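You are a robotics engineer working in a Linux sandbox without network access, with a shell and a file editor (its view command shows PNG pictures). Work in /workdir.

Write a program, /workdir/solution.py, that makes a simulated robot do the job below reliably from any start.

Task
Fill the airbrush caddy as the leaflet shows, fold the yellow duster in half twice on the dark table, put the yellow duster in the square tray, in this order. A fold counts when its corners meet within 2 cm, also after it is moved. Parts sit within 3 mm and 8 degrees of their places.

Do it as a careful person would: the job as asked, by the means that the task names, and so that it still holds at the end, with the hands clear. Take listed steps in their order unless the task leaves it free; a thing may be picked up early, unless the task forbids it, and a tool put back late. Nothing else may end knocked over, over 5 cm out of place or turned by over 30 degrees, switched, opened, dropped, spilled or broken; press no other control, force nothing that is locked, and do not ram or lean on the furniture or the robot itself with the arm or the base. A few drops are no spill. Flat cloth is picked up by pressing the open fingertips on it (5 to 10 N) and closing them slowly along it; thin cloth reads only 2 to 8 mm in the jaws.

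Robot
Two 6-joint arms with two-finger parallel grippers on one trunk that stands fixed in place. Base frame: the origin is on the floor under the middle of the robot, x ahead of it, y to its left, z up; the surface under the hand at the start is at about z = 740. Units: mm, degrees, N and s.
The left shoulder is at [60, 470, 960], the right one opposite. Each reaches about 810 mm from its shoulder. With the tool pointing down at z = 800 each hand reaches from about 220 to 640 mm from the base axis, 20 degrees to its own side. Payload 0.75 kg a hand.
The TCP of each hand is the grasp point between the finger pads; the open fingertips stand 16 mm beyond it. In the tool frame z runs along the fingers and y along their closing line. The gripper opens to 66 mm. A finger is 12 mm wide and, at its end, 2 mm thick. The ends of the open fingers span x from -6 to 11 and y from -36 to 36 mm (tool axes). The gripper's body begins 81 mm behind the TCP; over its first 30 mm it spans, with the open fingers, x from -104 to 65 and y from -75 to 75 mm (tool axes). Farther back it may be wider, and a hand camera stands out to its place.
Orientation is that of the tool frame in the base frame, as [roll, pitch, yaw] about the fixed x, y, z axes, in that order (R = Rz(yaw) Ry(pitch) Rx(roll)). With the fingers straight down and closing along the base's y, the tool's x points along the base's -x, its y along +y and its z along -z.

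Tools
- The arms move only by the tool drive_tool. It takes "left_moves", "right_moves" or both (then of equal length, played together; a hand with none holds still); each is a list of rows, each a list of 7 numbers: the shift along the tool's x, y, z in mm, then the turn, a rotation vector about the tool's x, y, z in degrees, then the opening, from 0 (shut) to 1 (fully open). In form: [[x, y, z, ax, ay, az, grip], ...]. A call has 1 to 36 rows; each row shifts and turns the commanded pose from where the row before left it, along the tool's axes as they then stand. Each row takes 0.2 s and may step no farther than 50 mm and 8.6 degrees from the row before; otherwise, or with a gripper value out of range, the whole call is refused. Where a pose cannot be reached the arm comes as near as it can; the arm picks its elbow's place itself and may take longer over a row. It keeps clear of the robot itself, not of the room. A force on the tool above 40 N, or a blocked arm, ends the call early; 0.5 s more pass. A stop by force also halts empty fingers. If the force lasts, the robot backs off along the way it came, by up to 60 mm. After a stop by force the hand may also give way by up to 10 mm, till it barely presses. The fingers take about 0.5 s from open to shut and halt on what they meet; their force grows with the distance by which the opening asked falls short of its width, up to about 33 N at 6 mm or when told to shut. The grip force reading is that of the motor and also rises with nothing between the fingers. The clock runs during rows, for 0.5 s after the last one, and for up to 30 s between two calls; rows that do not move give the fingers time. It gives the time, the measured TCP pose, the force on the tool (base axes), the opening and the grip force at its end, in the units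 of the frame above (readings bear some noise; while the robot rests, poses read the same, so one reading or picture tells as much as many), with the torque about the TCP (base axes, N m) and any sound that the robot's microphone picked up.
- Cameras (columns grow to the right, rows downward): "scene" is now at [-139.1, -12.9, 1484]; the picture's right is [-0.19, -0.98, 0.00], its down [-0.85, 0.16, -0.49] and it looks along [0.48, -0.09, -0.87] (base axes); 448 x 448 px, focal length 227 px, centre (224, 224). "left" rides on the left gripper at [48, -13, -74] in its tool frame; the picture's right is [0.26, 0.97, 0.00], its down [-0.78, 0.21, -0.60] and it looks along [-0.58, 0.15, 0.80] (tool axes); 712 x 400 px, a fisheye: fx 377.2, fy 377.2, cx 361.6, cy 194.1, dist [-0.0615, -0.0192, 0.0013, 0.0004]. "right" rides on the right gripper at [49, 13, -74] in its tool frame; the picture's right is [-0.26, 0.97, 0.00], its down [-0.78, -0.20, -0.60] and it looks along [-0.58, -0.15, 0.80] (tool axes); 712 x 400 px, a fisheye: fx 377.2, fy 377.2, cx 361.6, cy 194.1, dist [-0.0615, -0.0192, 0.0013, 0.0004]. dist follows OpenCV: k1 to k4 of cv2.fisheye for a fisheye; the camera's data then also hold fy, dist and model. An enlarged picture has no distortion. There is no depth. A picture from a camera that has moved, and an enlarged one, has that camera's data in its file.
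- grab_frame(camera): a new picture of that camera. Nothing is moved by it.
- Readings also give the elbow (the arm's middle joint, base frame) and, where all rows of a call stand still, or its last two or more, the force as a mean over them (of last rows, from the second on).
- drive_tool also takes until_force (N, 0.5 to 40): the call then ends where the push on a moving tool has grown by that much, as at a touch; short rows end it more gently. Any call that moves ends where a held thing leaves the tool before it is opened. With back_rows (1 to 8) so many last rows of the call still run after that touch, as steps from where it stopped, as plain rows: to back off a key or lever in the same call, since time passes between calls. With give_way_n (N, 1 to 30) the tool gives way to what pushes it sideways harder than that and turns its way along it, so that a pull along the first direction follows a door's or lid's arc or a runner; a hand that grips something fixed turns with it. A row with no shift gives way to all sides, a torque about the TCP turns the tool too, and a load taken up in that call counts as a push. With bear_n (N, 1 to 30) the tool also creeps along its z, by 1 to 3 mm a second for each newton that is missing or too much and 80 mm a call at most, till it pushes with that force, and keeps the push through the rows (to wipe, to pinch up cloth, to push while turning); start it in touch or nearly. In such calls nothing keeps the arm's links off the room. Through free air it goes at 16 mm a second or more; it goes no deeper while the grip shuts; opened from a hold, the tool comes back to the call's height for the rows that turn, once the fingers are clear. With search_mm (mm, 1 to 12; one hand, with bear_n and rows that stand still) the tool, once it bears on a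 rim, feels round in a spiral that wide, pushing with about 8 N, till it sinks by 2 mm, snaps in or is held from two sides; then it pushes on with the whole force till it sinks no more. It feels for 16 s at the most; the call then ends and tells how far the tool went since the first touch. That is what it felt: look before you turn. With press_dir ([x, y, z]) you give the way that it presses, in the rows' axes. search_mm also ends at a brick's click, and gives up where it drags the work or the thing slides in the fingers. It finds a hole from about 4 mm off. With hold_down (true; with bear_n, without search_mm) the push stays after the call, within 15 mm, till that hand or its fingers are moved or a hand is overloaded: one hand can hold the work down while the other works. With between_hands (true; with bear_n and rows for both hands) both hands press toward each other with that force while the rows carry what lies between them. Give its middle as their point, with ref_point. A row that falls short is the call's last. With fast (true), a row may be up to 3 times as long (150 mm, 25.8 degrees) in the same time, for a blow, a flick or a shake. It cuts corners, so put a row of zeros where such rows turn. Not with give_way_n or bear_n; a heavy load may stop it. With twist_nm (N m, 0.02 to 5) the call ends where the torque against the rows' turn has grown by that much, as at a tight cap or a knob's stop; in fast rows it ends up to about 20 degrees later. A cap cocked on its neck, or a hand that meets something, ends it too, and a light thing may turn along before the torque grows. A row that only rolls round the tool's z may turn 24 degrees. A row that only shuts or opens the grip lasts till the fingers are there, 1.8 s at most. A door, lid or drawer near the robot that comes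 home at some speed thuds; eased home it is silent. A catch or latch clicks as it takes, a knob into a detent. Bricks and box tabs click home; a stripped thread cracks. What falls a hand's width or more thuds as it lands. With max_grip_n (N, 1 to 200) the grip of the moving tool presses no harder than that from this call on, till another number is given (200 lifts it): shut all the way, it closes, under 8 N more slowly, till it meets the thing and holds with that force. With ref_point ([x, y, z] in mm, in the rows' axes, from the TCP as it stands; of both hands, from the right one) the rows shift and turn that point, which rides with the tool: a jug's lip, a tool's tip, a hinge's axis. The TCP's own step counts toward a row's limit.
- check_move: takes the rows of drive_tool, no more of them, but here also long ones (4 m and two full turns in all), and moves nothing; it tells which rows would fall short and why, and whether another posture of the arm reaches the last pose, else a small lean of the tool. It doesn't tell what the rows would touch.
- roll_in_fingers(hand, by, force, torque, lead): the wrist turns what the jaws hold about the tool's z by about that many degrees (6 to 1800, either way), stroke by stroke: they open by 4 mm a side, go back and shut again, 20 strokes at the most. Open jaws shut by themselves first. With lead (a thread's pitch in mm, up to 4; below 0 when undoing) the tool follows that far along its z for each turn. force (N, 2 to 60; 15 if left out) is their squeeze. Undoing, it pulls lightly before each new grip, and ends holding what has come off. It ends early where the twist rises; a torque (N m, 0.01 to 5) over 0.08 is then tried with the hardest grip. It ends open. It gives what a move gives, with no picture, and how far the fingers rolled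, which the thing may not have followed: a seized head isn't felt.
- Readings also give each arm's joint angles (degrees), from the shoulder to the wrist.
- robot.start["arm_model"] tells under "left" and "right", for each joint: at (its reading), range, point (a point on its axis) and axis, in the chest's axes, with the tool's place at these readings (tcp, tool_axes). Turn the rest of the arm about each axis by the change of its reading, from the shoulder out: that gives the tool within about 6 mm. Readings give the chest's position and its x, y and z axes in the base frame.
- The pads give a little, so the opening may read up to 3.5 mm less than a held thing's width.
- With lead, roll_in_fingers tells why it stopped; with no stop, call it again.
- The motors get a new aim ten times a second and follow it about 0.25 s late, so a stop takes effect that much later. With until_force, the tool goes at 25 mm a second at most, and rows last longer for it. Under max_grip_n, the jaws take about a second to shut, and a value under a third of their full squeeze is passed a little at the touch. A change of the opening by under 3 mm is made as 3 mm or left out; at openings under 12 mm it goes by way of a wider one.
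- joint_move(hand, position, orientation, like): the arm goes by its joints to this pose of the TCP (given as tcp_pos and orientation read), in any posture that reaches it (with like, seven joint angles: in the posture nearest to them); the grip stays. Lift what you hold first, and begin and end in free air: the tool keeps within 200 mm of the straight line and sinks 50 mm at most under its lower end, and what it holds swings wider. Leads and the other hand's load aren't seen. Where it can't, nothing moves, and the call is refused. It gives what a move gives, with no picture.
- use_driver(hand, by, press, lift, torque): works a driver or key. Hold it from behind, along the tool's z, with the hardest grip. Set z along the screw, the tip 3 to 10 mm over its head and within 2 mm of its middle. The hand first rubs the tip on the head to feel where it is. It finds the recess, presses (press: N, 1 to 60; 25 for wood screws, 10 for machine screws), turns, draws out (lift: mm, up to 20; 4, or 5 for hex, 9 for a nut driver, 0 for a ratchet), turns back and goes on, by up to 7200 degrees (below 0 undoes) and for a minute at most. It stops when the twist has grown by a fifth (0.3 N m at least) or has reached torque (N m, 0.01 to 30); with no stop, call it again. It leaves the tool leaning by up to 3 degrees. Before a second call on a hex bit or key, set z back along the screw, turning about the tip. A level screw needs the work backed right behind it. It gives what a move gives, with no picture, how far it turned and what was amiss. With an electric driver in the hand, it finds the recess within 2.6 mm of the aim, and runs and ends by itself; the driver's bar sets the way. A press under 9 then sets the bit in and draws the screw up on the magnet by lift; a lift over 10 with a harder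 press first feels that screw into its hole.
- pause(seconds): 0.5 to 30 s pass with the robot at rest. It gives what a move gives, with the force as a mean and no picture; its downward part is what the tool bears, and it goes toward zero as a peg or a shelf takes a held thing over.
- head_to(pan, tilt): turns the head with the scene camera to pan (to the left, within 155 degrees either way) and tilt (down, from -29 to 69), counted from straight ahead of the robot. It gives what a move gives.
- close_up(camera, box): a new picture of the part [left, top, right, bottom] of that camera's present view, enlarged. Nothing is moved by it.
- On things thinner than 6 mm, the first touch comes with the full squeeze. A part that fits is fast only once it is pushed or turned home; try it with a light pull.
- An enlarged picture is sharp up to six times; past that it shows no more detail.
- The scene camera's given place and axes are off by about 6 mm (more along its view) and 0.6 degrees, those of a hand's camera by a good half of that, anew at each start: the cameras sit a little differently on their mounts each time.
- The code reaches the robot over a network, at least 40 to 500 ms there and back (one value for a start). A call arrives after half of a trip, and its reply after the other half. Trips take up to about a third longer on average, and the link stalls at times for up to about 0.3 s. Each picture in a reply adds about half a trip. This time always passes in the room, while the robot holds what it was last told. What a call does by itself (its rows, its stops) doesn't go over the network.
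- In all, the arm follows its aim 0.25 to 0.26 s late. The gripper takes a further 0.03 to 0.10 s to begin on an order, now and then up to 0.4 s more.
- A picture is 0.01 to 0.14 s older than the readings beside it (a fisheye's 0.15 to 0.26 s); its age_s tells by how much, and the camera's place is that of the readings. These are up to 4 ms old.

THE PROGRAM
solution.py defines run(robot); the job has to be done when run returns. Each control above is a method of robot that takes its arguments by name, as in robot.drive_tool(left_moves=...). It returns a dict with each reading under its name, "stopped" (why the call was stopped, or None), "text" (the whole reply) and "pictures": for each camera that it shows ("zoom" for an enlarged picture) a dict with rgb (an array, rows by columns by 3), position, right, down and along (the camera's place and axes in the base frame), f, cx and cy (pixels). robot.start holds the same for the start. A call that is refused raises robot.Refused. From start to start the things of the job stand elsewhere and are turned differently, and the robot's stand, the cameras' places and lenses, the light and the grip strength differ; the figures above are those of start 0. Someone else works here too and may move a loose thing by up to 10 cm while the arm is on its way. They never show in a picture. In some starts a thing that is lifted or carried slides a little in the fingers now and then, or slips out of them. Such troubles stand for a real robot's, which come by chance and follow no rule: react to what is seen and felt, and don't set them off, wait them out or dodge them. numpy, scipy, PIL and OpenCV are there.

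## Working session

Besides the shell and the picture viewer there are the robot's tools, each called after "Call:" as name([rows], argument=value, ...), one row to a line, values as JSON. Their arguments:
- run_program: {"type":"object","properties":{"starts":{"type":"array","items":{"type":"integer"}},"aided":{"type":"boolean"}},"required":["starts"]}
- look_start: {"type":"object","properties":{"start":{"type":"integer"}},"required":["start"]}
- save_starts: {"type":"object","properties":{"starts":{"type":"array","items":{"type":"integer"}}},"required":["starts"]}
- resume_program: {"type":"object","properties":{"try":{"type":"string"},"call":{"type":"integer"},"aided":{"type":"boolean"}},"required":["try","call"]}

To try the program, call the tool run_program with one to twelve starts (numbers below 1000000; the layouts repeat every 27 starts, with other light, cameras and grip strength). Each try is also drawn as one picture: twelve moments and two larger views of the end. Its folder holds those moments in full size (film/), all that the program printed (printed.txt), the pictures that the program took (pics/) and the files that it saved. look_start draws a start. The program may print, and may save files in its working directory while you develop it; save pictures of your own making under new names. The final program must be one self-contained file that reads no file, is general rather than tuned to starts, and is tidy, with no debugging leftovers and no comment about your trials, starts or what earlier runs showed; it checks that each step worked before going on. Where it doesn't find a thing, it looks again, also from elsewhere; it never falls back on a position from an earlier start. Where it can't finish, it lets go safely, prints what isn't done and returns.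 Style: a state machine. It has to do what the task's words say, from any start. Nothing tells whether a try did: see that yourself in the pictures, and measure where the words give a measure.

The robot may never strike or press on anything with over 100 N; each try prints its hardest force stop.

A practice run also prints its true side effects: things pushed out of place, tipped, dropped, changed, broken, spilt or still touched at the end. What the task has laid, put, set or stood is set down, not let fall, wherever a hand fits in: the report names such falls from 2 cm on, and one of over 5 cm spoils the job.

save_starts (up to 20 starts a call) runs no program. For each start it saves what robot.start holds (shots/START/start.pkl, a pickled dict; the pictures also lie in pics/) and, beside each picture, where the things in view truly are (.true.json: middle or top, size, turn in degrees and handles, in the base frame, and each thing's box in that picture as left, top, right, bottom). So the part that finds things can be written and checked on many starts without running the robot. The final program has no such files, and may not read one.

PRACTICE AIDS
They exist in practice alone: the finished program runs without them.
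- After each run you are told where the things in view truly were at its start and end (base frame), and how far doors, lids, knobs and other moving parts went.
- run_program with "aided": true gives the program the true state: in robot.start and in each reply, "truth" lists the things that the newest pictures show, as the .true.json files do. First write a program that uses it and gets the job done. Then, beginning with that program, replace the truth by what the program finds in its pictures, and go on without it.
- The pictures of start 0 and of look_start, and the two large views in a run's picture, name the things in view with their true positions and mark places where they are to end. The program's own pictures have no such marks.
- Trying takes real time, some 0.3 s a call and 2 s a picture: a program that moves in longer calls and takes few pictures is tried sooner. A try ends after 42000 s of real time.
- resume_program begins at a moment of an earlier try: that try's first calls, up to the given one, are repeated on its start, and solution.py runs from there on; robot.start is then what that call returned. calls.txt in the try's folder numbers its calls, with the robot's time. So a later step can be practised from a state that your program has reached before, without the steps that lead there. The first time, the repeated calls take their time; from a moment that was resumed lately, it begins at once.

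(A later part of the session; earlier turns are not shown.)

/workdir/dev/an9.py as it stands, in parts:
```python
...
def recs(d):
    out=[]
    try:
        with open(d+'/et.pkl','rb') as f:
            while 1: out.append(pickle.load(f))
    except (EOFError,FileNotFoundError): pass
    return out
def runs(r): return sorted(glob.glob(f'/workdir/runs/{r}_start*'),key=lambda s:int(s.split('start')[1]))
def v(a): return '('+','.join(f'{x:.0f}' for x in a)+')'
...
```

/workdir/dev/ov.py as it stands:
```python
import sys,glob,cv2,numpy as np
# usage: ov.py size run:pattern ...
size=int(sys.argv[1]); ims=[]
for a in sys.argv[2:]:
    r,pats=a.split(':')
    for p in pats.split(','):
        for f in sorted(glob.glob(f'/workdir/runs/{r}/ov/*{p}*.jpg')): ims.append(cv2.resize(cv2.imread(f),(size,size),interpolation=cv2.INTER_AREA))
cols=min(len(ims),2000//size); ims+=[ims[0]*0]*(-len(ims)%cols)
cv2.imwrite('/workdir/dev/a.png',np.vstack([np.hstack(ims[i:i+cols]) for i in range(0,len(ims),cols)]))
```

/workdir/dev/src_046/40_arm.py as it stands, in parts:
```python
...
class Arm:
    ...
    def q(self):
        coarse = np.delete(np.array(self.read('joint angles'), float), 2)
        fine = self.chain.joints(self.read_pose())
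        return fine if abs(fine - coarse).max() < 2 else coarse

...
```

```bash
cd /workdir/dev; cat an9.py | head -20; cat > an52.py <<'EOF'
from an9 import *
rows=[]
for pat in sys.argv[1].split(','):
  for d in runs(pat):
    R={}
    for r in recs(d):
        if r['c'] is not None and not (r['tag'] in R and r['tag']=='quarter'): R[r['tag']]=r
    if not all(k in R for k in('half','2 before','2 taken','2 half down','2 laid','2 left','quarter')): continue
    h=R['half']['c']; q=R['quarter']['c']; la=R['2 laid']; c=la['c']; tk=R['2 taken']; hd=R['2 half down']
    y=la['T'][1][:3,1]; yaw=(np.degrees(np.arctan2(y[1],y[0]))+90)%180-90
    yb=R['2 before']['T'][1][:3,1]; yaw0=(np.degrees(np.arctan2(yb[1],yb[0]))+90)%180-90
    hb=np.degrees(np.arctan2(*(h[0]-h[1])[[1,0]]))
    print(d[-4:],'n',v((h[2]-h[1])[:2]),'e',v((R['2 before']['extra']['edges'][0]-h[1])[:2]),f"y0 {yaw0-hb:.0f} j{tk['jaws'][1]:.1f}",'tk',v(tk['c'][1]-tk['tips'][1]),'hd',v(hd['c'][1]-hd['tips'][1]),f'yaw {yaw:.0f} att',v(la['extra']['attitudes'][0]),'seen',v((la['extra']['corners'][0]-c[0])[:2]),'tip',v((la['tips'][1]-c[0])[:2]),'laid',v(c[1]-c[0]),v(c[2]-c[0]),'Q',v((q[1]-q[0])[:2]),v((q[2]-q[0])[:2]))
EOF
python an52.py 043,044,046; grep -h "^\[.*press" ../runs/047_start7{571,605,633,662,694,695,740,770}/notes.txt | grep -v "\] \[" | awk 'NR%4==1' | head
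```

```text
import pickle,glob,sys,re,numpy as np
np.set_printoptions(linewidth=200,suppress=True,precision=0)
def recs(d):
    out=[]
    try:
        with open(d+'/et.pkl','rb') as f:
            while 1: out.append(pickle.load(f))
    except (EOFError,FileNotFoundError): pass
    return out
def runs(r): return sorted(glob.glob(f'/workdir/runs/{r}_start*'),key=lambda s:int(s.split('start')[1]))
def v(a): return '('+','.join(f'{x:.0f}' for x in a)+')'
if __name__=='__main__':
  for d in runs(sys.argv[1]):
    R=recs(d); P=R[0]['P']; print('==',d.split('start')[1],*[f'{k}={P[k]}' for k in sys.argv[3].split(',')]); L=open(d+'/notes.txt').read().split('\n')
    print('   ',[l.split('] ',1)[1][:70] for l in L if 'TROUBLE' in l or 'STOPPED' in l and 'held' not in l or 'not seen' in l or 'CRASH' in l])
    for r in R:
        c=r['c']
        if c is None or not re.match(sys.argv[2],r['tag']): continue
        if r['tag'][0] in '1h': print('  ',r['tag'].ljust(9),'near',v(c[2]-c[1]),'far',v(c[3]-c[0]),' c2-tip',v(c[2]-r['tips'][0]),v(c[3]-r['tips'][1]),np.round(r['jaws'],1).tolist())
        else: print('  ',r['tag'].ljust(9),v(c[0]),*[v(c[k]-c[0]) for k in(3,2,1)],'ALL',round(np.linalg.norm(c[:,None]-c,axis=-1).max()),np.round(r['jaws'],1).tolist())
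1705 n (5,9) e (-2,61) y0 -1 j3.6 tk (-27,-43,5) hd (-23,-48,1) yaw -5 att (-4,0) seen (1,5) tip (44,55) laid (15,13,23) (19,18,27) Q (5,4) (7,8)
1710 n (9,5) e (1,55) y0 1 j3.0 tk (-16,-48,1) hd (-11,-51,-1) yaw -4 att (-4,0) seen (3,0) tip (43,51) laid (24,3,18) (27,5,22) Q (2,3) (7,-3)
1739 n (4,5) e (-3,56) y0 0 j2.9 tk (-16,-51,4) hd (-19,-52,-0) yaw -4 att (-4,0) seen (4,2) tip (49,54) laid (26,6,26) (31,8,29) Q (3,10) (4,3)
1744 n (11,2) e (1,58) y0 0 j3.2 tk (-23,-46,-1) hd (-17,-49,-4) yaw -5 att (-4,0) seen (3,3) tip (46,56) laid (23,10,19) (28,10,26) Q (3,10) (7,2)
1773 n (6,8) e (3,57) y0 0 j2.9 tk (-22,-47,-5) hd (-17,-50,-10) yaw -4 att (-4,0) seen (4,1) tip (48,54) laid (23,9,19) (27,11,23) Q (9,3) (11,2)
1774 n (12,5) e (4,59) y0 -0 j3.2 tk (-26,-45,-2) hd (-22,-46,-8) yaw -5 att (-4,0) seen (4,3) tip (49,54) laid (17,15,21) (21,10,31) Q (8,6) (7,6)
1802 n (10,7) e (1,57) y0 -1 j3.0 tk (-19,-47,-5) hd (-11,-49,-8) yaw -5 att (-4,0) seen (3,3) tip (47,53) laid (25,8,15) (32,6,22) Q (1,7) (7,0)
1806 n (9,7) e (2,59) y0 0 j2.8 tk (-20,-49,-4) hd (-12,-51,-5) yaw -5 att (-4,0) seen (2,3) tip (46,55) laid (29,4,18) (31,7,22) Q (4,2) (3,1)
1810 n (8,4) e (-1,61) y0 1 j3.0 tk (-28,-47,-2) hd (-26,-47,-5) yaw -4 att (-4,0) seen (3,5) tip (47,58) laid (15,14,20) (25,7,32) Q (4,5) (8,0)
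1835 n (10,0) e (-0,59) y0 1 j3.4 tk (-30,-41,3) hd (-29,-42,-3) yaw -4 att (-4,0) seen (2,2) tip (46,55) laid (14,16,17) (12,14,17) Q (10,1) (11,-1)
1843 n (-7,15) e (-4,59) y0 -0 j6.9 tk (-17,-52,1) hd (-18,-52,-1) yaw -4 att (-4,0) seen (4,4) tip (48,56) laid (21,9,23) (31,20,28) Q (9,4) (5,18)
1858 n (10,4) e (6,57) y0 0 j2.9 tk (-29,-41,5) hd (-17,-47,-1) yaw -3 att (-4,0) seen (8,-1) tip (50,52) laid (24,8,25) (28,7,34) Q (7,-5) (11,-5)
0010 n (8,6) e (2,62) y0 -0 j3.0 tk (-31,-42,0) hd (-23,-51,-5) yaw -6 att (-4,0) seen (4,6) tip (46,57) laid (11,16,20) (17,15,31) Q (2,4) (6,3)
0042 n (4,2) e (-0,59) y0 0 j3.4 tk (-36,-29,3) hd (-33,-31,-13) yaw -2 att (-4,0) seen (2,1) tip (41,54) laid (8,18,16) (8,19,18) Q (-2,5) (1,-2)
0070 n (9,8) e (2,60) y0 0 j3.4 tk (-29,-44,-0) hd (-22,-48,-4) yaw -5 att (-4,0) seen (2,0) tip (41,51) laid (12,8,20) (23,6,26) Q (5,-10) (9,-6)
0111 n (11,4) e (3,62) y0 -0 j3.1 tk (-26,-50,2) hd (-15,-56,-4) yaw -6 att (-4,0) seen (2,6) tip (44,57) laid (18,6,20) (22,6,30) Q (3,0) (8,1)
0115 n (7,3) e (2,57) y0 -0 j3.1 tk (-27,-44,4) hd (-21,-49,2) yaw -4 att (-4,0) seen (2,2) tip (43,55) laid (13,15,21) (19,10,30) Q (2,6) (4,2)
0144 n (8,8) e (2,58) y0 -0 j3.1 tk (-23,-43,-4) hd (-15,-48,-9) yaw -4 att (-4,0) seen (2,4) tip (42,56) laid (20,11,17) (25,14,22) Q (4,1) (8,3)
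0174 n (7,9) e (3,56) y0 0 j4.0 tk (-35,-36,1) hd (-29,-41,-8) yaw -5 att (-4,0) seen (8,1) tip (51,55) laid (17,17,22) (26,13,36) Q (4,8) (12,9)
0202 n (7,6) e (-0,59) y0 -0 j3.1 tk (-17,-50,-5) hd (-9,-51,-7) yaw -4 att (-4,0) seen (2,2) tip (42,54) laid (28,3,17) (30,6,21) Q (0,1) (2,1)
0233 n (9,3) e (1,64) y0 -0 j2.7 tk (-21,-55,-2) hd (-18,-55,-5) yaw -3 att (-4,0) seen (2,8) tip (41,61) laid (16,9,19) (23,5,29) Q (-1,11) (1,5)
0262 n (8,6) e (-1,59) y0 0 j2.2 tk (-32,-42,7) hd (-28,-46,-1) yaw -6 att (-4,0) seen (3,2) tip (43,53) laid (13,8,13) (13,16,26) Q (20,-5) (13,-1)
0290 n (6,4) e (-4,61) y0 0 j2.9 tk (-14,-54,0) hd (-15,-55,-2) yaw -5 att (-4,0) seen (9,-3) tip (50,49) laid (28,-2,20) (33,-2,26) Q (9,-10) (7,-8)
0318 n (5,10) e (-3,59) y0 1 j2.3 tk (-35,-41,5) hd (-35,-42,-0) yaw -6 att (-4,0) seen (3,0) tip (45,51) laid (11,7,16) (14,10,30) Q (7,-7) (7,3)
7146 n (4,14) e (0,57) y0 0 j3.4 tk (-34,-33,1) hd (-30,-38,-7) yaw -5 att (-4,0) seen (4,1) tip (45,57) laid (9,26,19) (17,32,27) Q (-4,3) (0,15)
7176 n (6,5) e (1,58) y0 -1 j2.8 tk (-19,-51,1) hd (-17,-53,-1) yaw -12 att (-4,0) seen (4,3) tip (46,56) laid (20,8,16) (26,9,23) Q (-11,14) (-10,10)
7187 n (7,8) e (2,61) y0 -0 j2.9 tk (-11,-55,-4) hd (-5,-55,-9) yaw -17 att (-4,0) seen (4,5) tip (48,56) laid (32,3,13) (34,6,18) Q (-7,21) (-7,19)
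7217 n (7,1) e (0,58) y0 0 j2.9 tk (-34,-34,15) hd (-27,-43,-5) yaw -6 att (-4,0) seen (3,2) tip (46,59) laid (10,28,26) (9,20,33) Q (-8,6) (-3,-1)
7236 n (8,7) e (3,55) y0 0 j3.4 tk (-18,-44,-10) hd (-15,-45,-11) yaw -12 att (-4,0) seen (4,1) tip (46,53) laid (15,17,17) (20,21,31) Q (1,12) (1,19)
7274 n (6,6) e (-0,57) y0 0 j2.8 tk (-34,-35,-7) hd (-31,-38,-13) yaw -18 att (-4,0) seen (20,-10) tip (64,41) laid (27,12,8) (24,16,22) Q (18,-4) (14,-2)
7309 n (4,-2) e (-3,56) y0 -1 j3.3 tk (-20,-44,-4) hd (-18,-45,-6) yaw 4 att (-4,0) seen (17,-24) tip (48,37) laid (29,-7,18) (23,-4,16) Q (28,-20) (23,-25)
7361 n (9,5) e (-2,60) y0 0 j3.5 tk (-21,-49,-1) hd (-20,-47,-11) yaw -19 att (-4,0) seen (21,-10) tip (65,39) laid (26,5,20) (30,-1,30) Q (14,-10) (16,-3)
7373 n (9,6) e (3,61) y0 0 j3.4 tk (-27,-45,4) hd (-16,-53,-1) yaw -5 att (-4,0) seen (3,6) tip (43,62) laid (15,18,26) (22,15,29) Q (2,10) (6,8)
7424 n (7,8) e (-0,56) y0 -0 j3.5 tk (-30,-30,14) hd (-31,-36,5) yaw -9 att (-4,0) seen (3,0) tip (43,57) laid (8,23,28) (13,23,33) Q (-8,11) (-4,13)
7434 n (9,6) e (-1,60) y0 -0 j2.9 tk (-15,-51,-2) hd (-12,-51,-3) yaw -19 att (-4,0) seen (2,5) tip (47,52) laid (19,7,17) (24,8,22) Q (-5,2) (-3,2)
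[151 355s] press [ 0.71  0.77 -1.09  0.9   1.    6.1 ]
[131 304s] press [ 3.13 -0.02  0.   -0.4  -0.4   6.4 ]
[179 433s] press [ 0.52 -1.32 -0.72  3.    1.4  18.1 ]
[142 345s] press [ 1.18  1.19 -0.69  4.8   3.6   8.4 ]
[191 487s] press [ 0.3  -0.05 -0.97  0.3  -1.1  13.2 ]
[110 256s] press [-0.5  -1.14 -2.96  2.2   1.6   7.6 ]
[145 364s] press [1.84 0.74 0.27 2.5  1.   5.7 ]
[175 425s] press [ 0.49 -1.8  -2.04  3.5   6.7  12.9 ]
[227 547s] press [-0.68 -0.91 -1.98 -2.2  -3.    5.  ]
[176 424s] press [ 0.23 -0.5  -0.84  0.7   1.8   5.2 ]
```

```bash
cd /workdir/dev; grep -n "def cloth_rim" -A42 ../src/35_scene.py | cut -d- -f2- | cut -c1-170; python - <<'EOF'
import glob,cv2,numpy as np
ims=[]
for r in '044_start20290 043_start1858 044_start20174 044_start20233 044_start20070 044_start20262 046_start7274 046_start7361 046_start7309 043_start1710 044_start20318 046_start7373'.split():
    f=sorted(glob.glob(f'/workdir/runs/{r}/ov/*2_corner*.jpg'))[-1]; im=cv2.resize(cv2.imread(f),(480,480),interpolation=cv2.INTER_AREA); cv2.putText(im,r[-5:],(5,470),0,0.8,(0,255,0),2); ims.append(im)
cv2.imwrite('a.png',np.vstack([np.hstack(ims[i:i+4]) for i in (0,4,8)]))
EOF
```

```text
317:def cloth_rim(view, near, reach=50):
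    """The duster's outline round a place."""
    return yellow_outline(view, near[:2] - reach, near[:2] + reach, near[2])[0]


def cloth_corner(view, near, outward, reach=50):
    """The duster's corner that points outward, sought round a place."""
    rim, outward = cloth_rim(view, near, reach), unit(outward)
    along = rim @ outward
    corner = rim[along > along.max() - 1].mean(0) + outward
    if abs(corner - near).max() > reach - 3 or not view.visible(corner + np.outer((2, 4), outward), []).all():
        raise Trouble("the duster's corner is not seen")
    return corner


class Cloth:
    """The duster's outline and corners as a view shows them, taken to lie at one height."""

    def __init__(self, view, height=TABLE_Z + 1):
        rim, self.area = yellow_outline(view, (150, -800), (850, 700), height)
        if self.area < 6000:
            raise Trouble('the duster is not seen')
        self.whole = view.covers(view.project(rim), 6).all()
        self.middle = rim.mean(0)
        self.outline = rim + unit(rim - self.middle) * 0.5
        self.heading = (cv2.minAreaRect(np.float32(rim[:, :2]))[2] + 45) % 90 - 45
        self.size = np.ptp(rim @ turn(Z * self.heading), axis=0)[:2]
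        # Near right, far right, far left, near left.
        self.corners = np.array([self.outline[np.argmax(self.outline @ towards(self.heading + diagonal))]
                                 for diagonal in (-135, -45, 45, 135)])
        self.span = (1, -1, -1, 1) @ self.corners / 2       # from the far edge to the near one
        self.width = norm(self.corners[3] - self.corners[0])

    @property
    def folds(self):
        """How many folds the outline's size tells of; None where it fits no number."""
        for folds, size in enumerate(((262, 262), (262, 132), (135, 135))):
            if abs(self.size - size).max() < 30 and self.area > 0.8 * self.size.prod():
                return folds
        return None

    def notch(self, corner):
        """The width of the step that the outline has at a corner where the layers' own corners do not meet."""
```

View /workdir/dev/a.png

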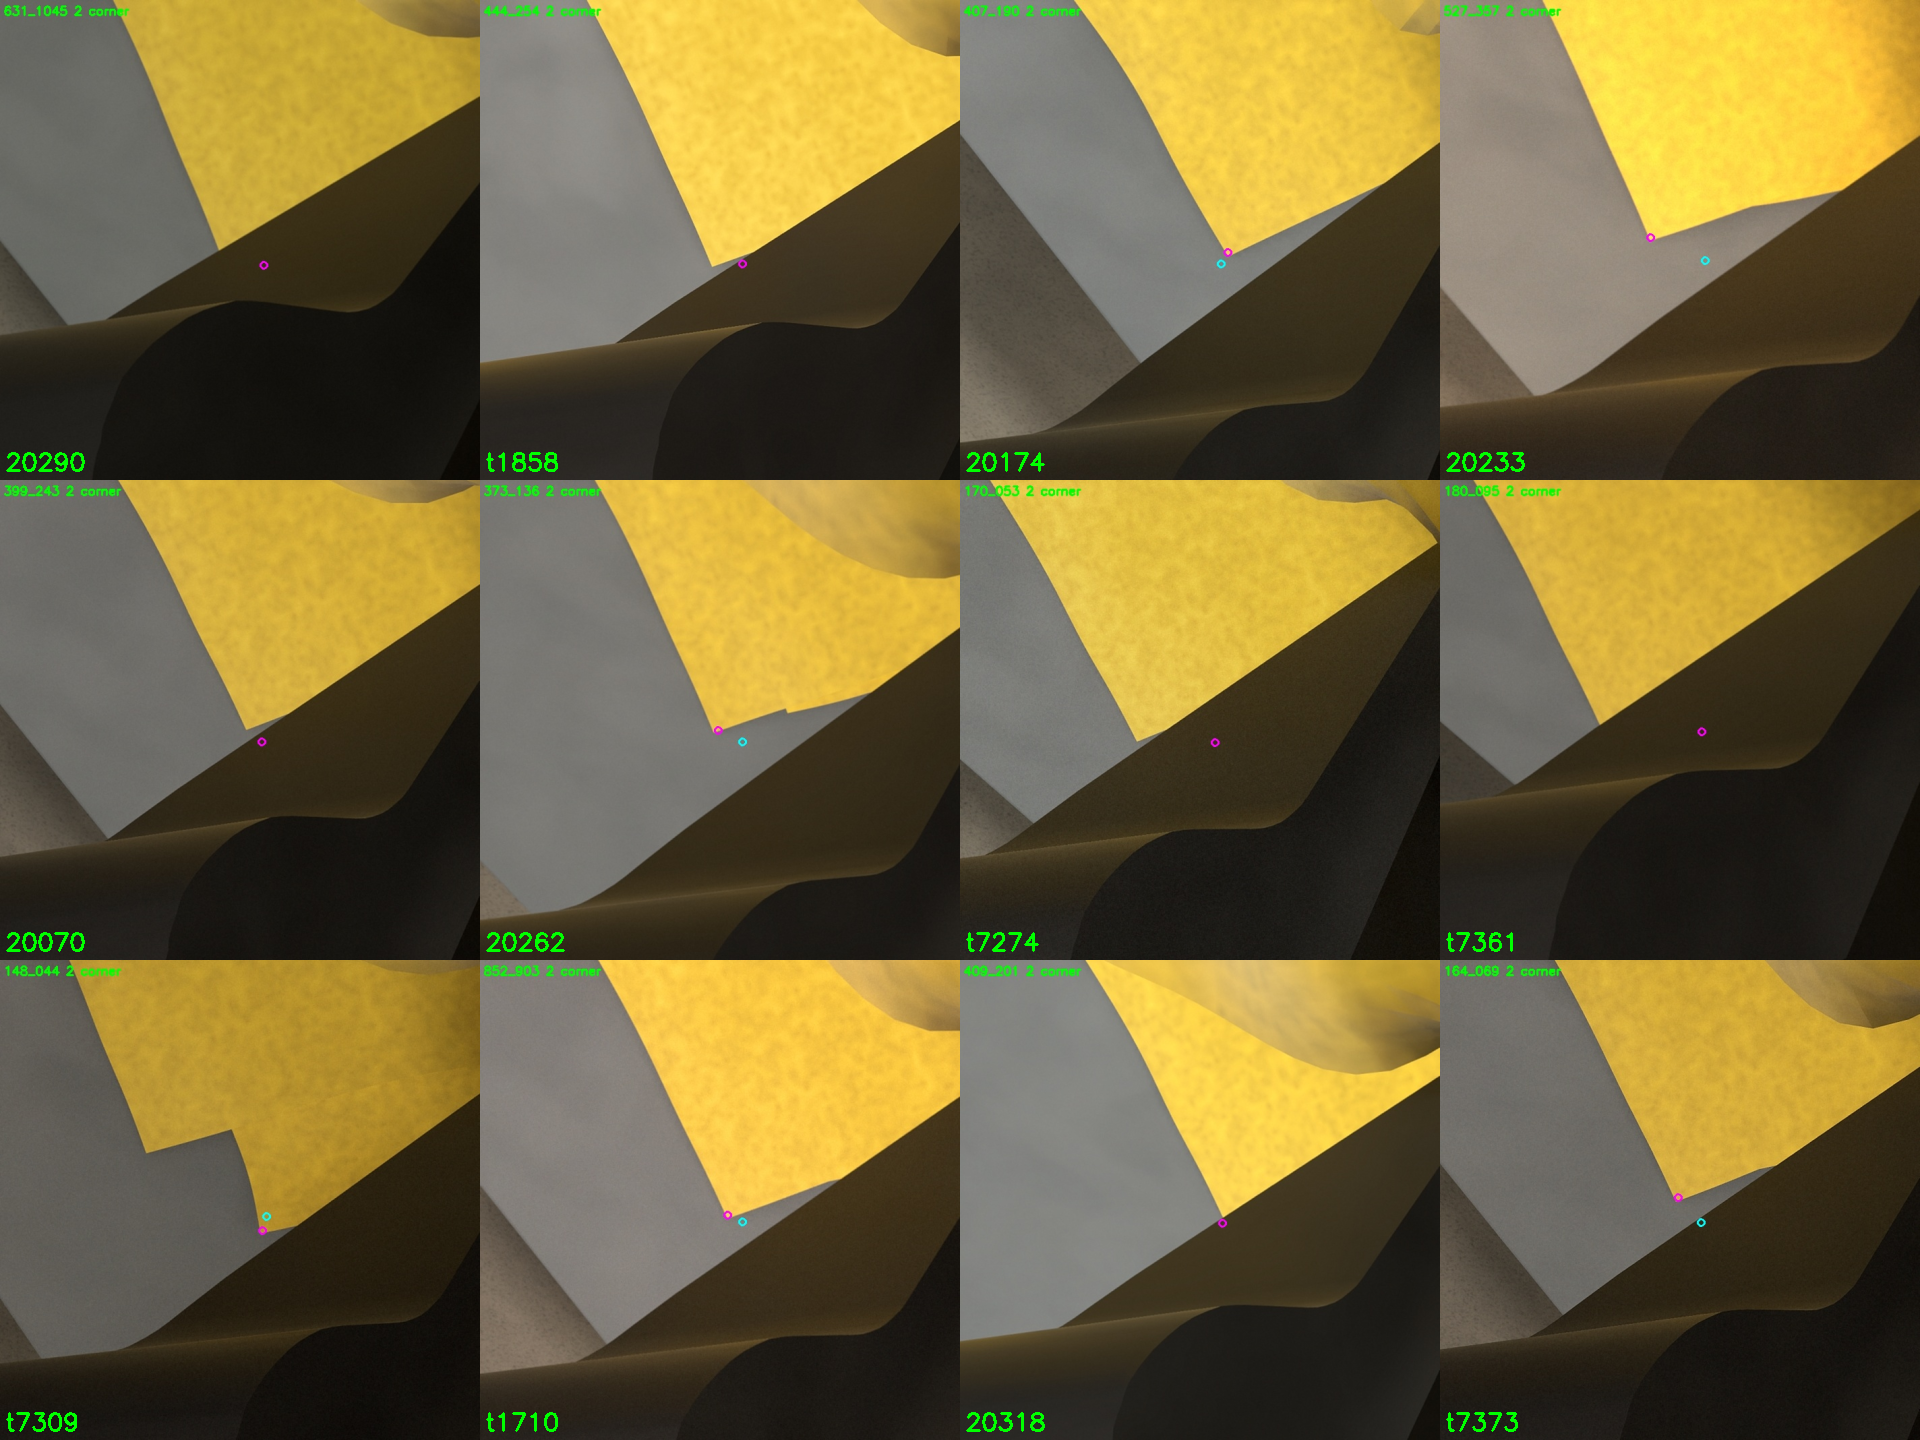

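```bash
cd /workdir/dev; cat > an53.py <<'EOF'
from an9 import *
def nums(l): return [np.array(x.split(),float) for x in re.findall(r'\[([-\d. e+]+)\]',l.split('] ',1)[1])]
for pat in sys.argv[1].split(','):
  for d in runs(pat):
    R={r['tag']:r for r in recs(d) if r['c'] is not None}
    if '2 laid' not in R: continue
    L=[l for l in open(d+'/notes.txt') if '] corner ' in l]
    hd=R['2 half down']['c']; c=R['2 laid']['c']; head=nums(L[-2])[0]; hand,dl=nums(L[-1])
    h1=R['1 half down']['c'] if '1 half down' in R else None
    print(d[-4:],'c0',v(hd[0]),'z3',hd[3,2],'moved',v(c[0]-hd[0]),'head',v((head-hd[0])[:2]),'hand',v((hand-c[0])[:2]) if dl.any() else '--','  | fold1 head',v((nums(L[0])[0]-h1[1])[:2]),v((nums(L[1])[0]-h1[0])[:2]),'hand',*[v((nums(l)[0]-h1[k])[:2]) if nums(l)[1].any() else '--' for l,k in zip(L[2:4],(1,0))])
EOF
python an53.py 043,044,046; python ov.py 480 046_start7274:2_corner 046_start7361:2_corner 044_start20290:2_corner 043_start1858:2_corner
```

```text
1705 c0 (349,-150,742) z3 741.0 moved (-5,2,-1) head (-1,-0) hand (1,5)   | fold1 head (1,0) (-1,1) hand (1,12) (0,3)
1710 c0 (350,-147,741) z3 741.0 moved (-6,2,1) head (-0,-0) hand (3,0)   | fold1 head (2,-1) (0,2) hand (2,4) (2,-5)
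1739 c0 (402,-137,741) z3 741.0 moved (-9,3,0) head (-0,-0) hand (4,2)   | fold1 head (2,0) (-0,2) hand (1,8) (1,-3)
1744 c0 (352,-151,741) z3 741.0 moved (-5,2,0) head (0,1) hand (3,3)   | fold1 head (1,-0) (-1,2) hand (1,8) (-1,-2)
1773 c0 (359,-82,741) z3 741.0 moved (-4,2,0) head (0,-0) hand (4,1)   | fold1 head (2,-0) (-1,2) hand (2,6) (1,-4)
1774 c0 (404,-163,741) z3 741.0 moved (-7,4,0) head (-0,2) hand (4,3)   | fold1 head (2,2) (-1,2) hand (2,10) (0,-4)
1802 c0 (350,-148,742) z3 741.0 moved (-6,2,0) head (-1,2) hand (3,3)   | fold1 head (0,3) (-3,0) hand (0,7) (-1,-3)
1806 c0 (352,-150,741) z3 741.0 moved (-5,2,0) head (-1,1) hand (2,3)   | fold1 head (1,0) (-1,2) hand (1,6) (-1,-2)
1810 c0 (358,-173,741) z3 741.0 moved (-4,1,0) head (-1,1) hand (3,5)   | fold1 head (1,1) (-2,1) hand (0,9) (-0,-0)
1835 c0 (400,-163,743) z3 742.0 moved (-7,3,0) head (1,0) hand (2,2)   | fold1 head (1,1) (-1,3) hand (1,8) (2,0)
1843 c0 (348,-164,741) z3 741.0 moved (-2,1,0) head (-0,1) hand (4,4)   | fold1 head (1,2) (-1,2) hand (1,9) (1,-2)
1858 c0 (353,-158,742) z3 741.0 moved (-8,3,0) head (-0,2) hand --   | fold1 head (0,2) (-1,1) hand (0,5) (-2,-11)
0010 c0 (354,-156,741) z3 741.0 moved (-4,2,0) head (-1,3) hand (4,6)   | fold1 head (1,2) (-1,1) hand (2,11) (1,2)
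0042 c0 (414,-86,744) z3 742.0 moved (-7,3,-1) head (2,0) hand (2,1)   | fold1 head (2,-1) (-1,2) hand (2,8) (-1,-2)
0070 c0 (356,-136,741) z3 741.0 moved (-3,1,0) head (-1,1) hand --   | fold1 head (0,1) (-2,2) hand (0,9) (-2,0)
0111 c0 (354,-149,742) z3 741.0 moved (-7,4,0) head (-1,2) hand (2,6)   | fold1 head (0,1) (-1,1) hand (1,10) (-1,2)
0115 c0 (345,-165,743) z3 742.0 moved (-6,3,0) head (1,1) hand (2,3)   | fold1 head (1,1) (-2,1) hand (1,9) (-1,-1)
0144 c0 (352,-142,741) z3 741.0 moved (-1,0,0) head (-1,3) hand (2,4)   | fold1 head (1,2) (-2,2) hand (1,8) (-2,-4)
0174 c0 (392,-125,741) z3 741.0 moved (-5,1,0) head (0,-0) hand (8,1)   | fold1 head (3,-1) (-1,2) hand (3,5) (-0,-1)
0202 c0 (350,-147,741) z3 741.0 moved (-3,1,0) head (-0,1) hand (2,2)   | fold1 head (-0,2) (-2,1) hand (-1,8) (0,-4)
0233 c0 (425,-166,742) z3 741.0 moved (-10,4,0) head (0,2) hand (2,8)   | fold1 head (1,2) (-1,1) hand (1,14) (-1,-0)
0262 c0 (339,-155,741) z3 742.0 moved (-8,4,0) head (-2,2) hand (3,2)   | fold1 head (-1,2) (-2,1) hand (-1,8) (-1,-3)
0290 c0 (370,-163,742) z3 741.0 moved (-9,4,-1) head (-0,1) hand --   | fold1 head (1,1) (-2,1) hand (0,11) (-0,4)
0318 c0 (347,-137,741) z3 741.0 moved (-2,1,0) head (1,1) hand --   | fold1 head (2,1) (-1,2) hand (1,8) (1,4)
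7146 c0 (355,-84,742) z3 741.0 moved (-8,4,0) head (1,1) hand (4,1)   | fold1 head (2,-0) (-0,3) hand (2,5) (0,0)
7176 c0 (349,-167,742) z3 741.0 moved (-16,8,0) head (1,2) hand (4,3)   | fold1 head (1,3) (-1,0) hand (1,11) (2,1)
7187 c0 (421,-150,741) z3 741.0 moved (-19,10,0) head (-1,1) hand (4,5)   | fold1 head (0,2) (-2,2) hand (0,12) (-1,-2)
7217 c0 (410,-92,743) z3 741.0 moved (-3,2,-1) head (1,1) hand (3,2)   | fold1 head (0,-0) (-1,1) hand (0,8) (-0,-1)
7236 c0 (351,-154,741) z3 741.0 moved (-10,5,0) head (-1,2) hand (4,1)   | fold1 head (1,1) (-2,1) hand (1,5) (-2,-6)
7274 c0 (409,-152,741) z3 742.0 moved (-20,10,0) head (-0,0) hand --   | fold1 head (2,0) (-0,2) hand (1,9) (3,-7)
7309 c0 (398,-142,741) z3 747.0 moved (0,0,0) head (19,-20) hand (17,-24)   | fold1 head (0,1) (-2,1) hand (0,8) (-1,-6)
7323 c0 (346,-107,741) z3 745.0 moved (-5,19,0) head (49,-82) hand --   | fold1 head (2,-0) (-1,2) hand (2,7) (-0,2)
7361 c0 (407,-96,742) z3 741.0 moved (-22,12,-1) head (-1,2) hand --   | fold1 head (-0,2) (-2,1) hand (-1,8) (-0,-5)
7373 c0 (359,-150,741) z3 741.0 moved (-4,1,0) head (0,-0) hand (3,6)   | fold1 head (2,-1) (-0,2) hand (2,9) (-1,2)
7424 c0 (410,-168,742) z3 741.0 moved (-14,6,0) head (1,1) hand (3,0)   | fold1 head (2,1) (-1,2) hand (1,5) (-0,-6)
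7434 c0 (358,-164,741) z3 741.0 moved (-13,6,1) head (-1,1) hand (2,5)   | fold1 head (-1,3) (-3,-1) hand (-1,8) (-2,1)
```

View /workdir/dev/a.png

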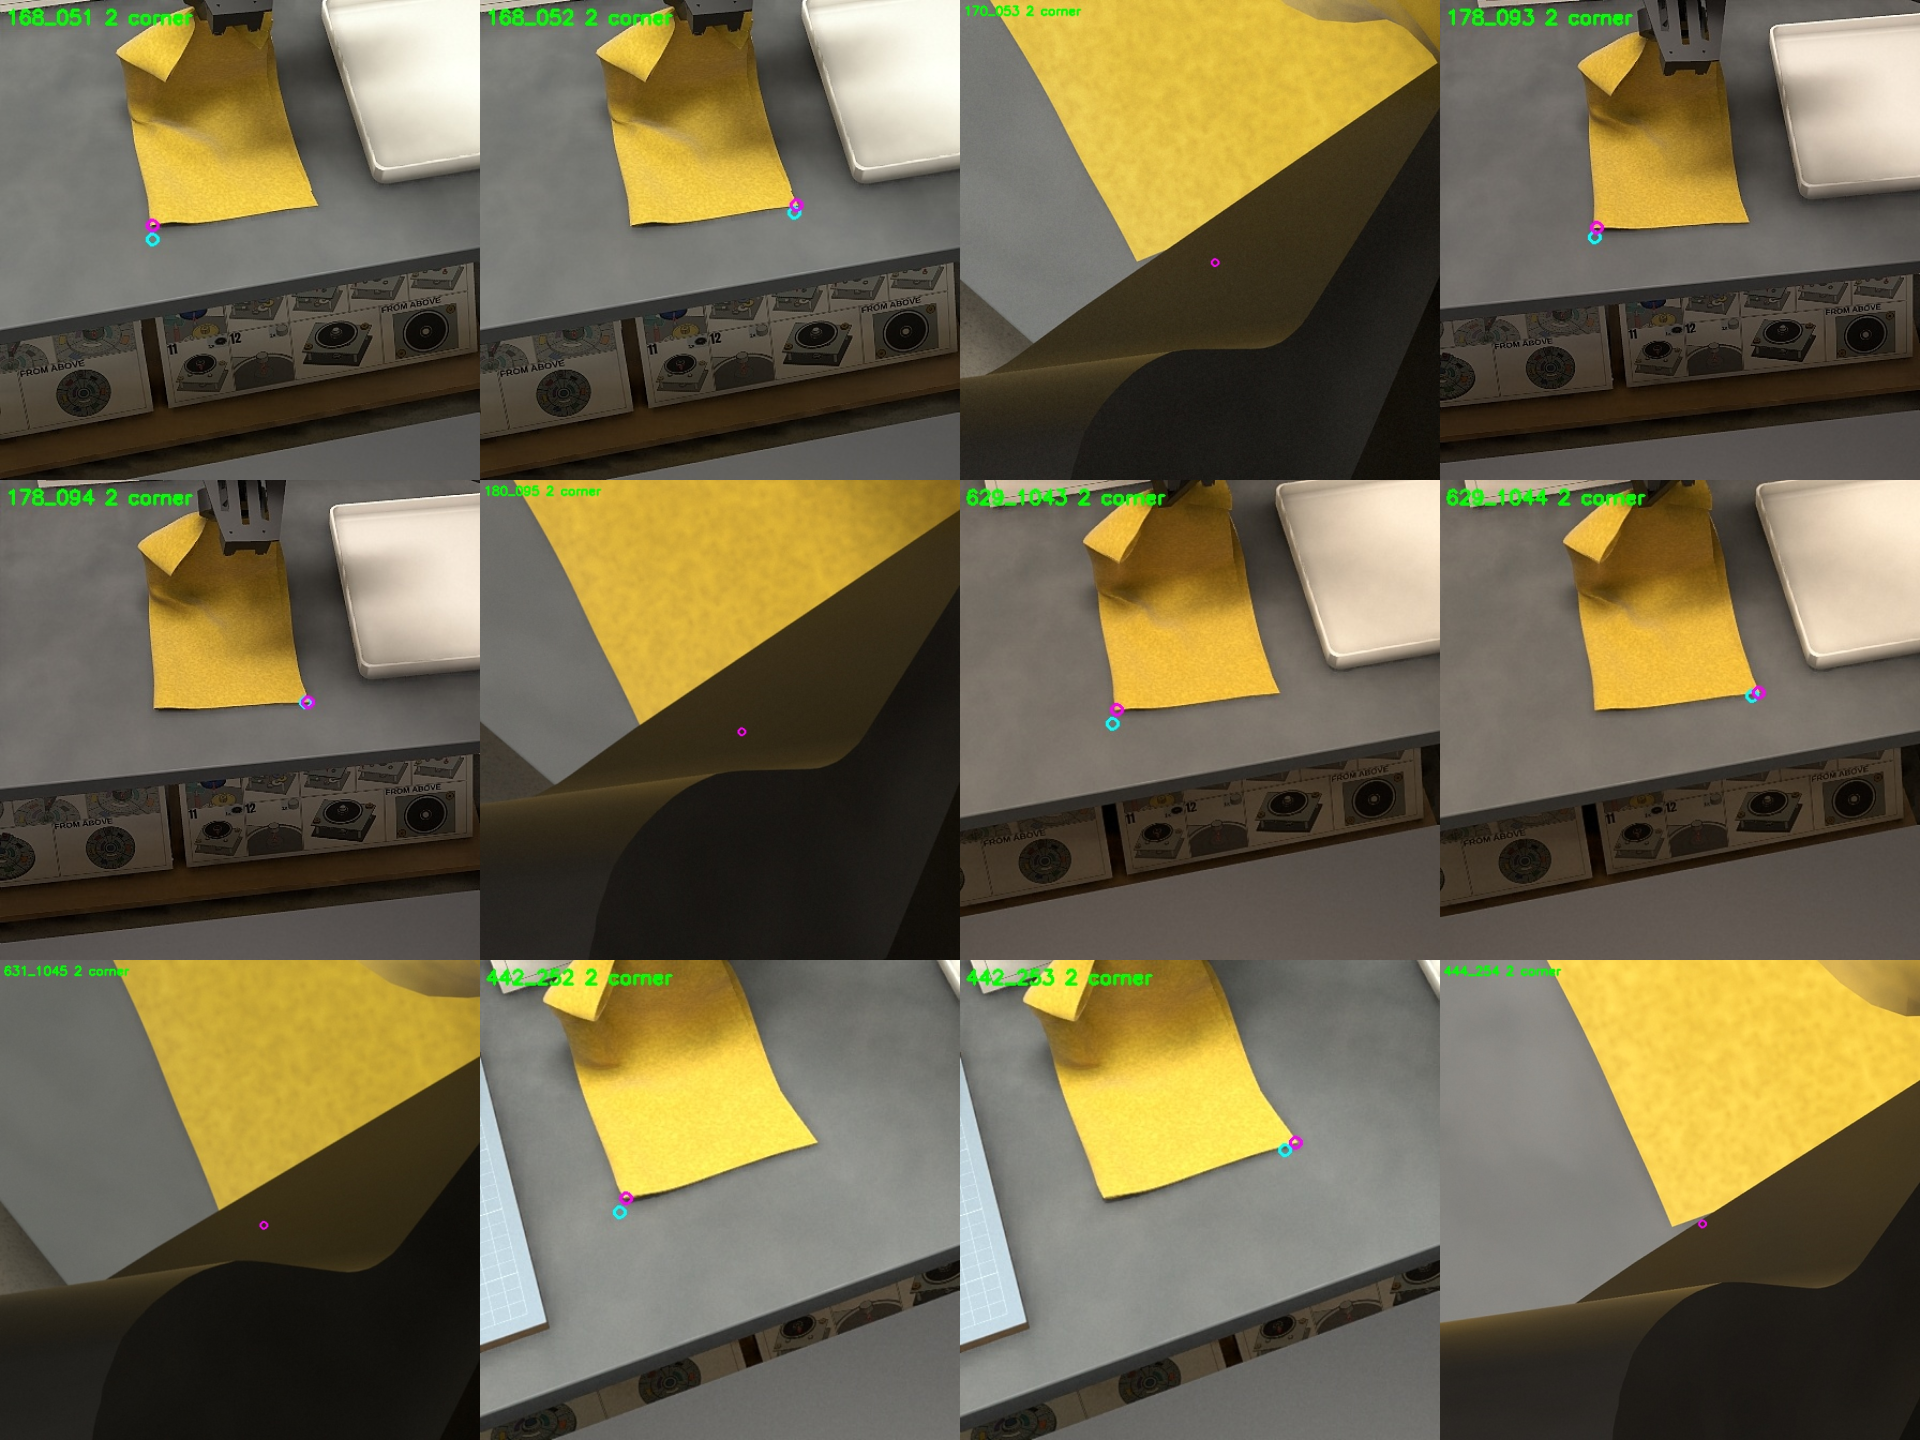

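```bash
cd /workdir/dev; diff src_044/70_cloth.py ../src/70_cloth.py | tail -50; grep -n "def glance" -A12 ../src/*.py | cut -d- -f3- | head -20
```

```text
202a203
>         widths = np.repeat(widths, [1] + [_V['slow']] * 5 + [1] * (len(widths) - 6))  # dev
350c351
<     laid = pinch.lay_on(corner[None], length / 2, lead=21, drop=16, allowance=np.array([1.5, -1, 0]))
---
>     laid = pinch.lay_on(corner[None], length / 2, lead=21, drop=16, allowance=np.array([-1.5, -1, 0]))
355,365d355
< def take_by_fold(pinch, edge):
<     """Take the folded duster. Where it is bunched in the jaws its layers would shift, so it is taken anew."""
<     for _ in range(3):
<         edge = pinch.take(edge)
<         if pinch.arms[0].opening < 5.3:
<             return
<         pinch.through([shifted(pinch.poses, -Z * 11)], 0.15, 0, False)
<         pinch.let_go()
<     pinch.take(edge)
< 
< 
370c360,361
<     take_by_fold(pinch, duster.edge_near(duster.corners.mean(0), pinch.ahead)[None])
---
>     pinch.take(duster.edge_near(duster.corners.mean(0), pinch.ahead)[None])
>     probe('taken', pinch.arms, size=45)  # dev
375c366
<         pinch.go(at_height(duster.middle + spoke, 24 + 6 * third)[None], turned=turned / 3, pace=0.25)
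---
>         pinch.go(at_height(duster.middle + spoke, 24 + 12 * third)[None], turned=turned / 3, pace=0.25)
377c368
<     pinch.go(at_height(goal - pinch.ahead * 40, 42), pace=0.3)
---
>     pinch.go(at_height(goal - pinch.ahead * 40, 66), pace=0.3)
../src/35_scene.py:26:    def glance(self, points):
        """One enlarged picture that holds the points, without turning the head."""
        uv = View(np.zeros((1, 1, 3), np.uint8), self.f, (224, 224), self.T).project(points)
        half = max(np.ptp(uv, axis=0).max() / 2 + 2, 38)
        centre = np.clip((uv.min(0) + uv.max(0)) / 2, half, 448 - half)
        box = np.r_[centre - half, centre + half].astype(int).tolist()
        view = self.stitch([self.link.call('close_up', camera='scene', box=box)['pictures']['zoom']], 1)
        balance(view, self.tones)
        return view

    def stitch(self, tiles, columns):
        """Join tiles, each brought to the exposure of its neighbours."""
        def gain(a, b):
```

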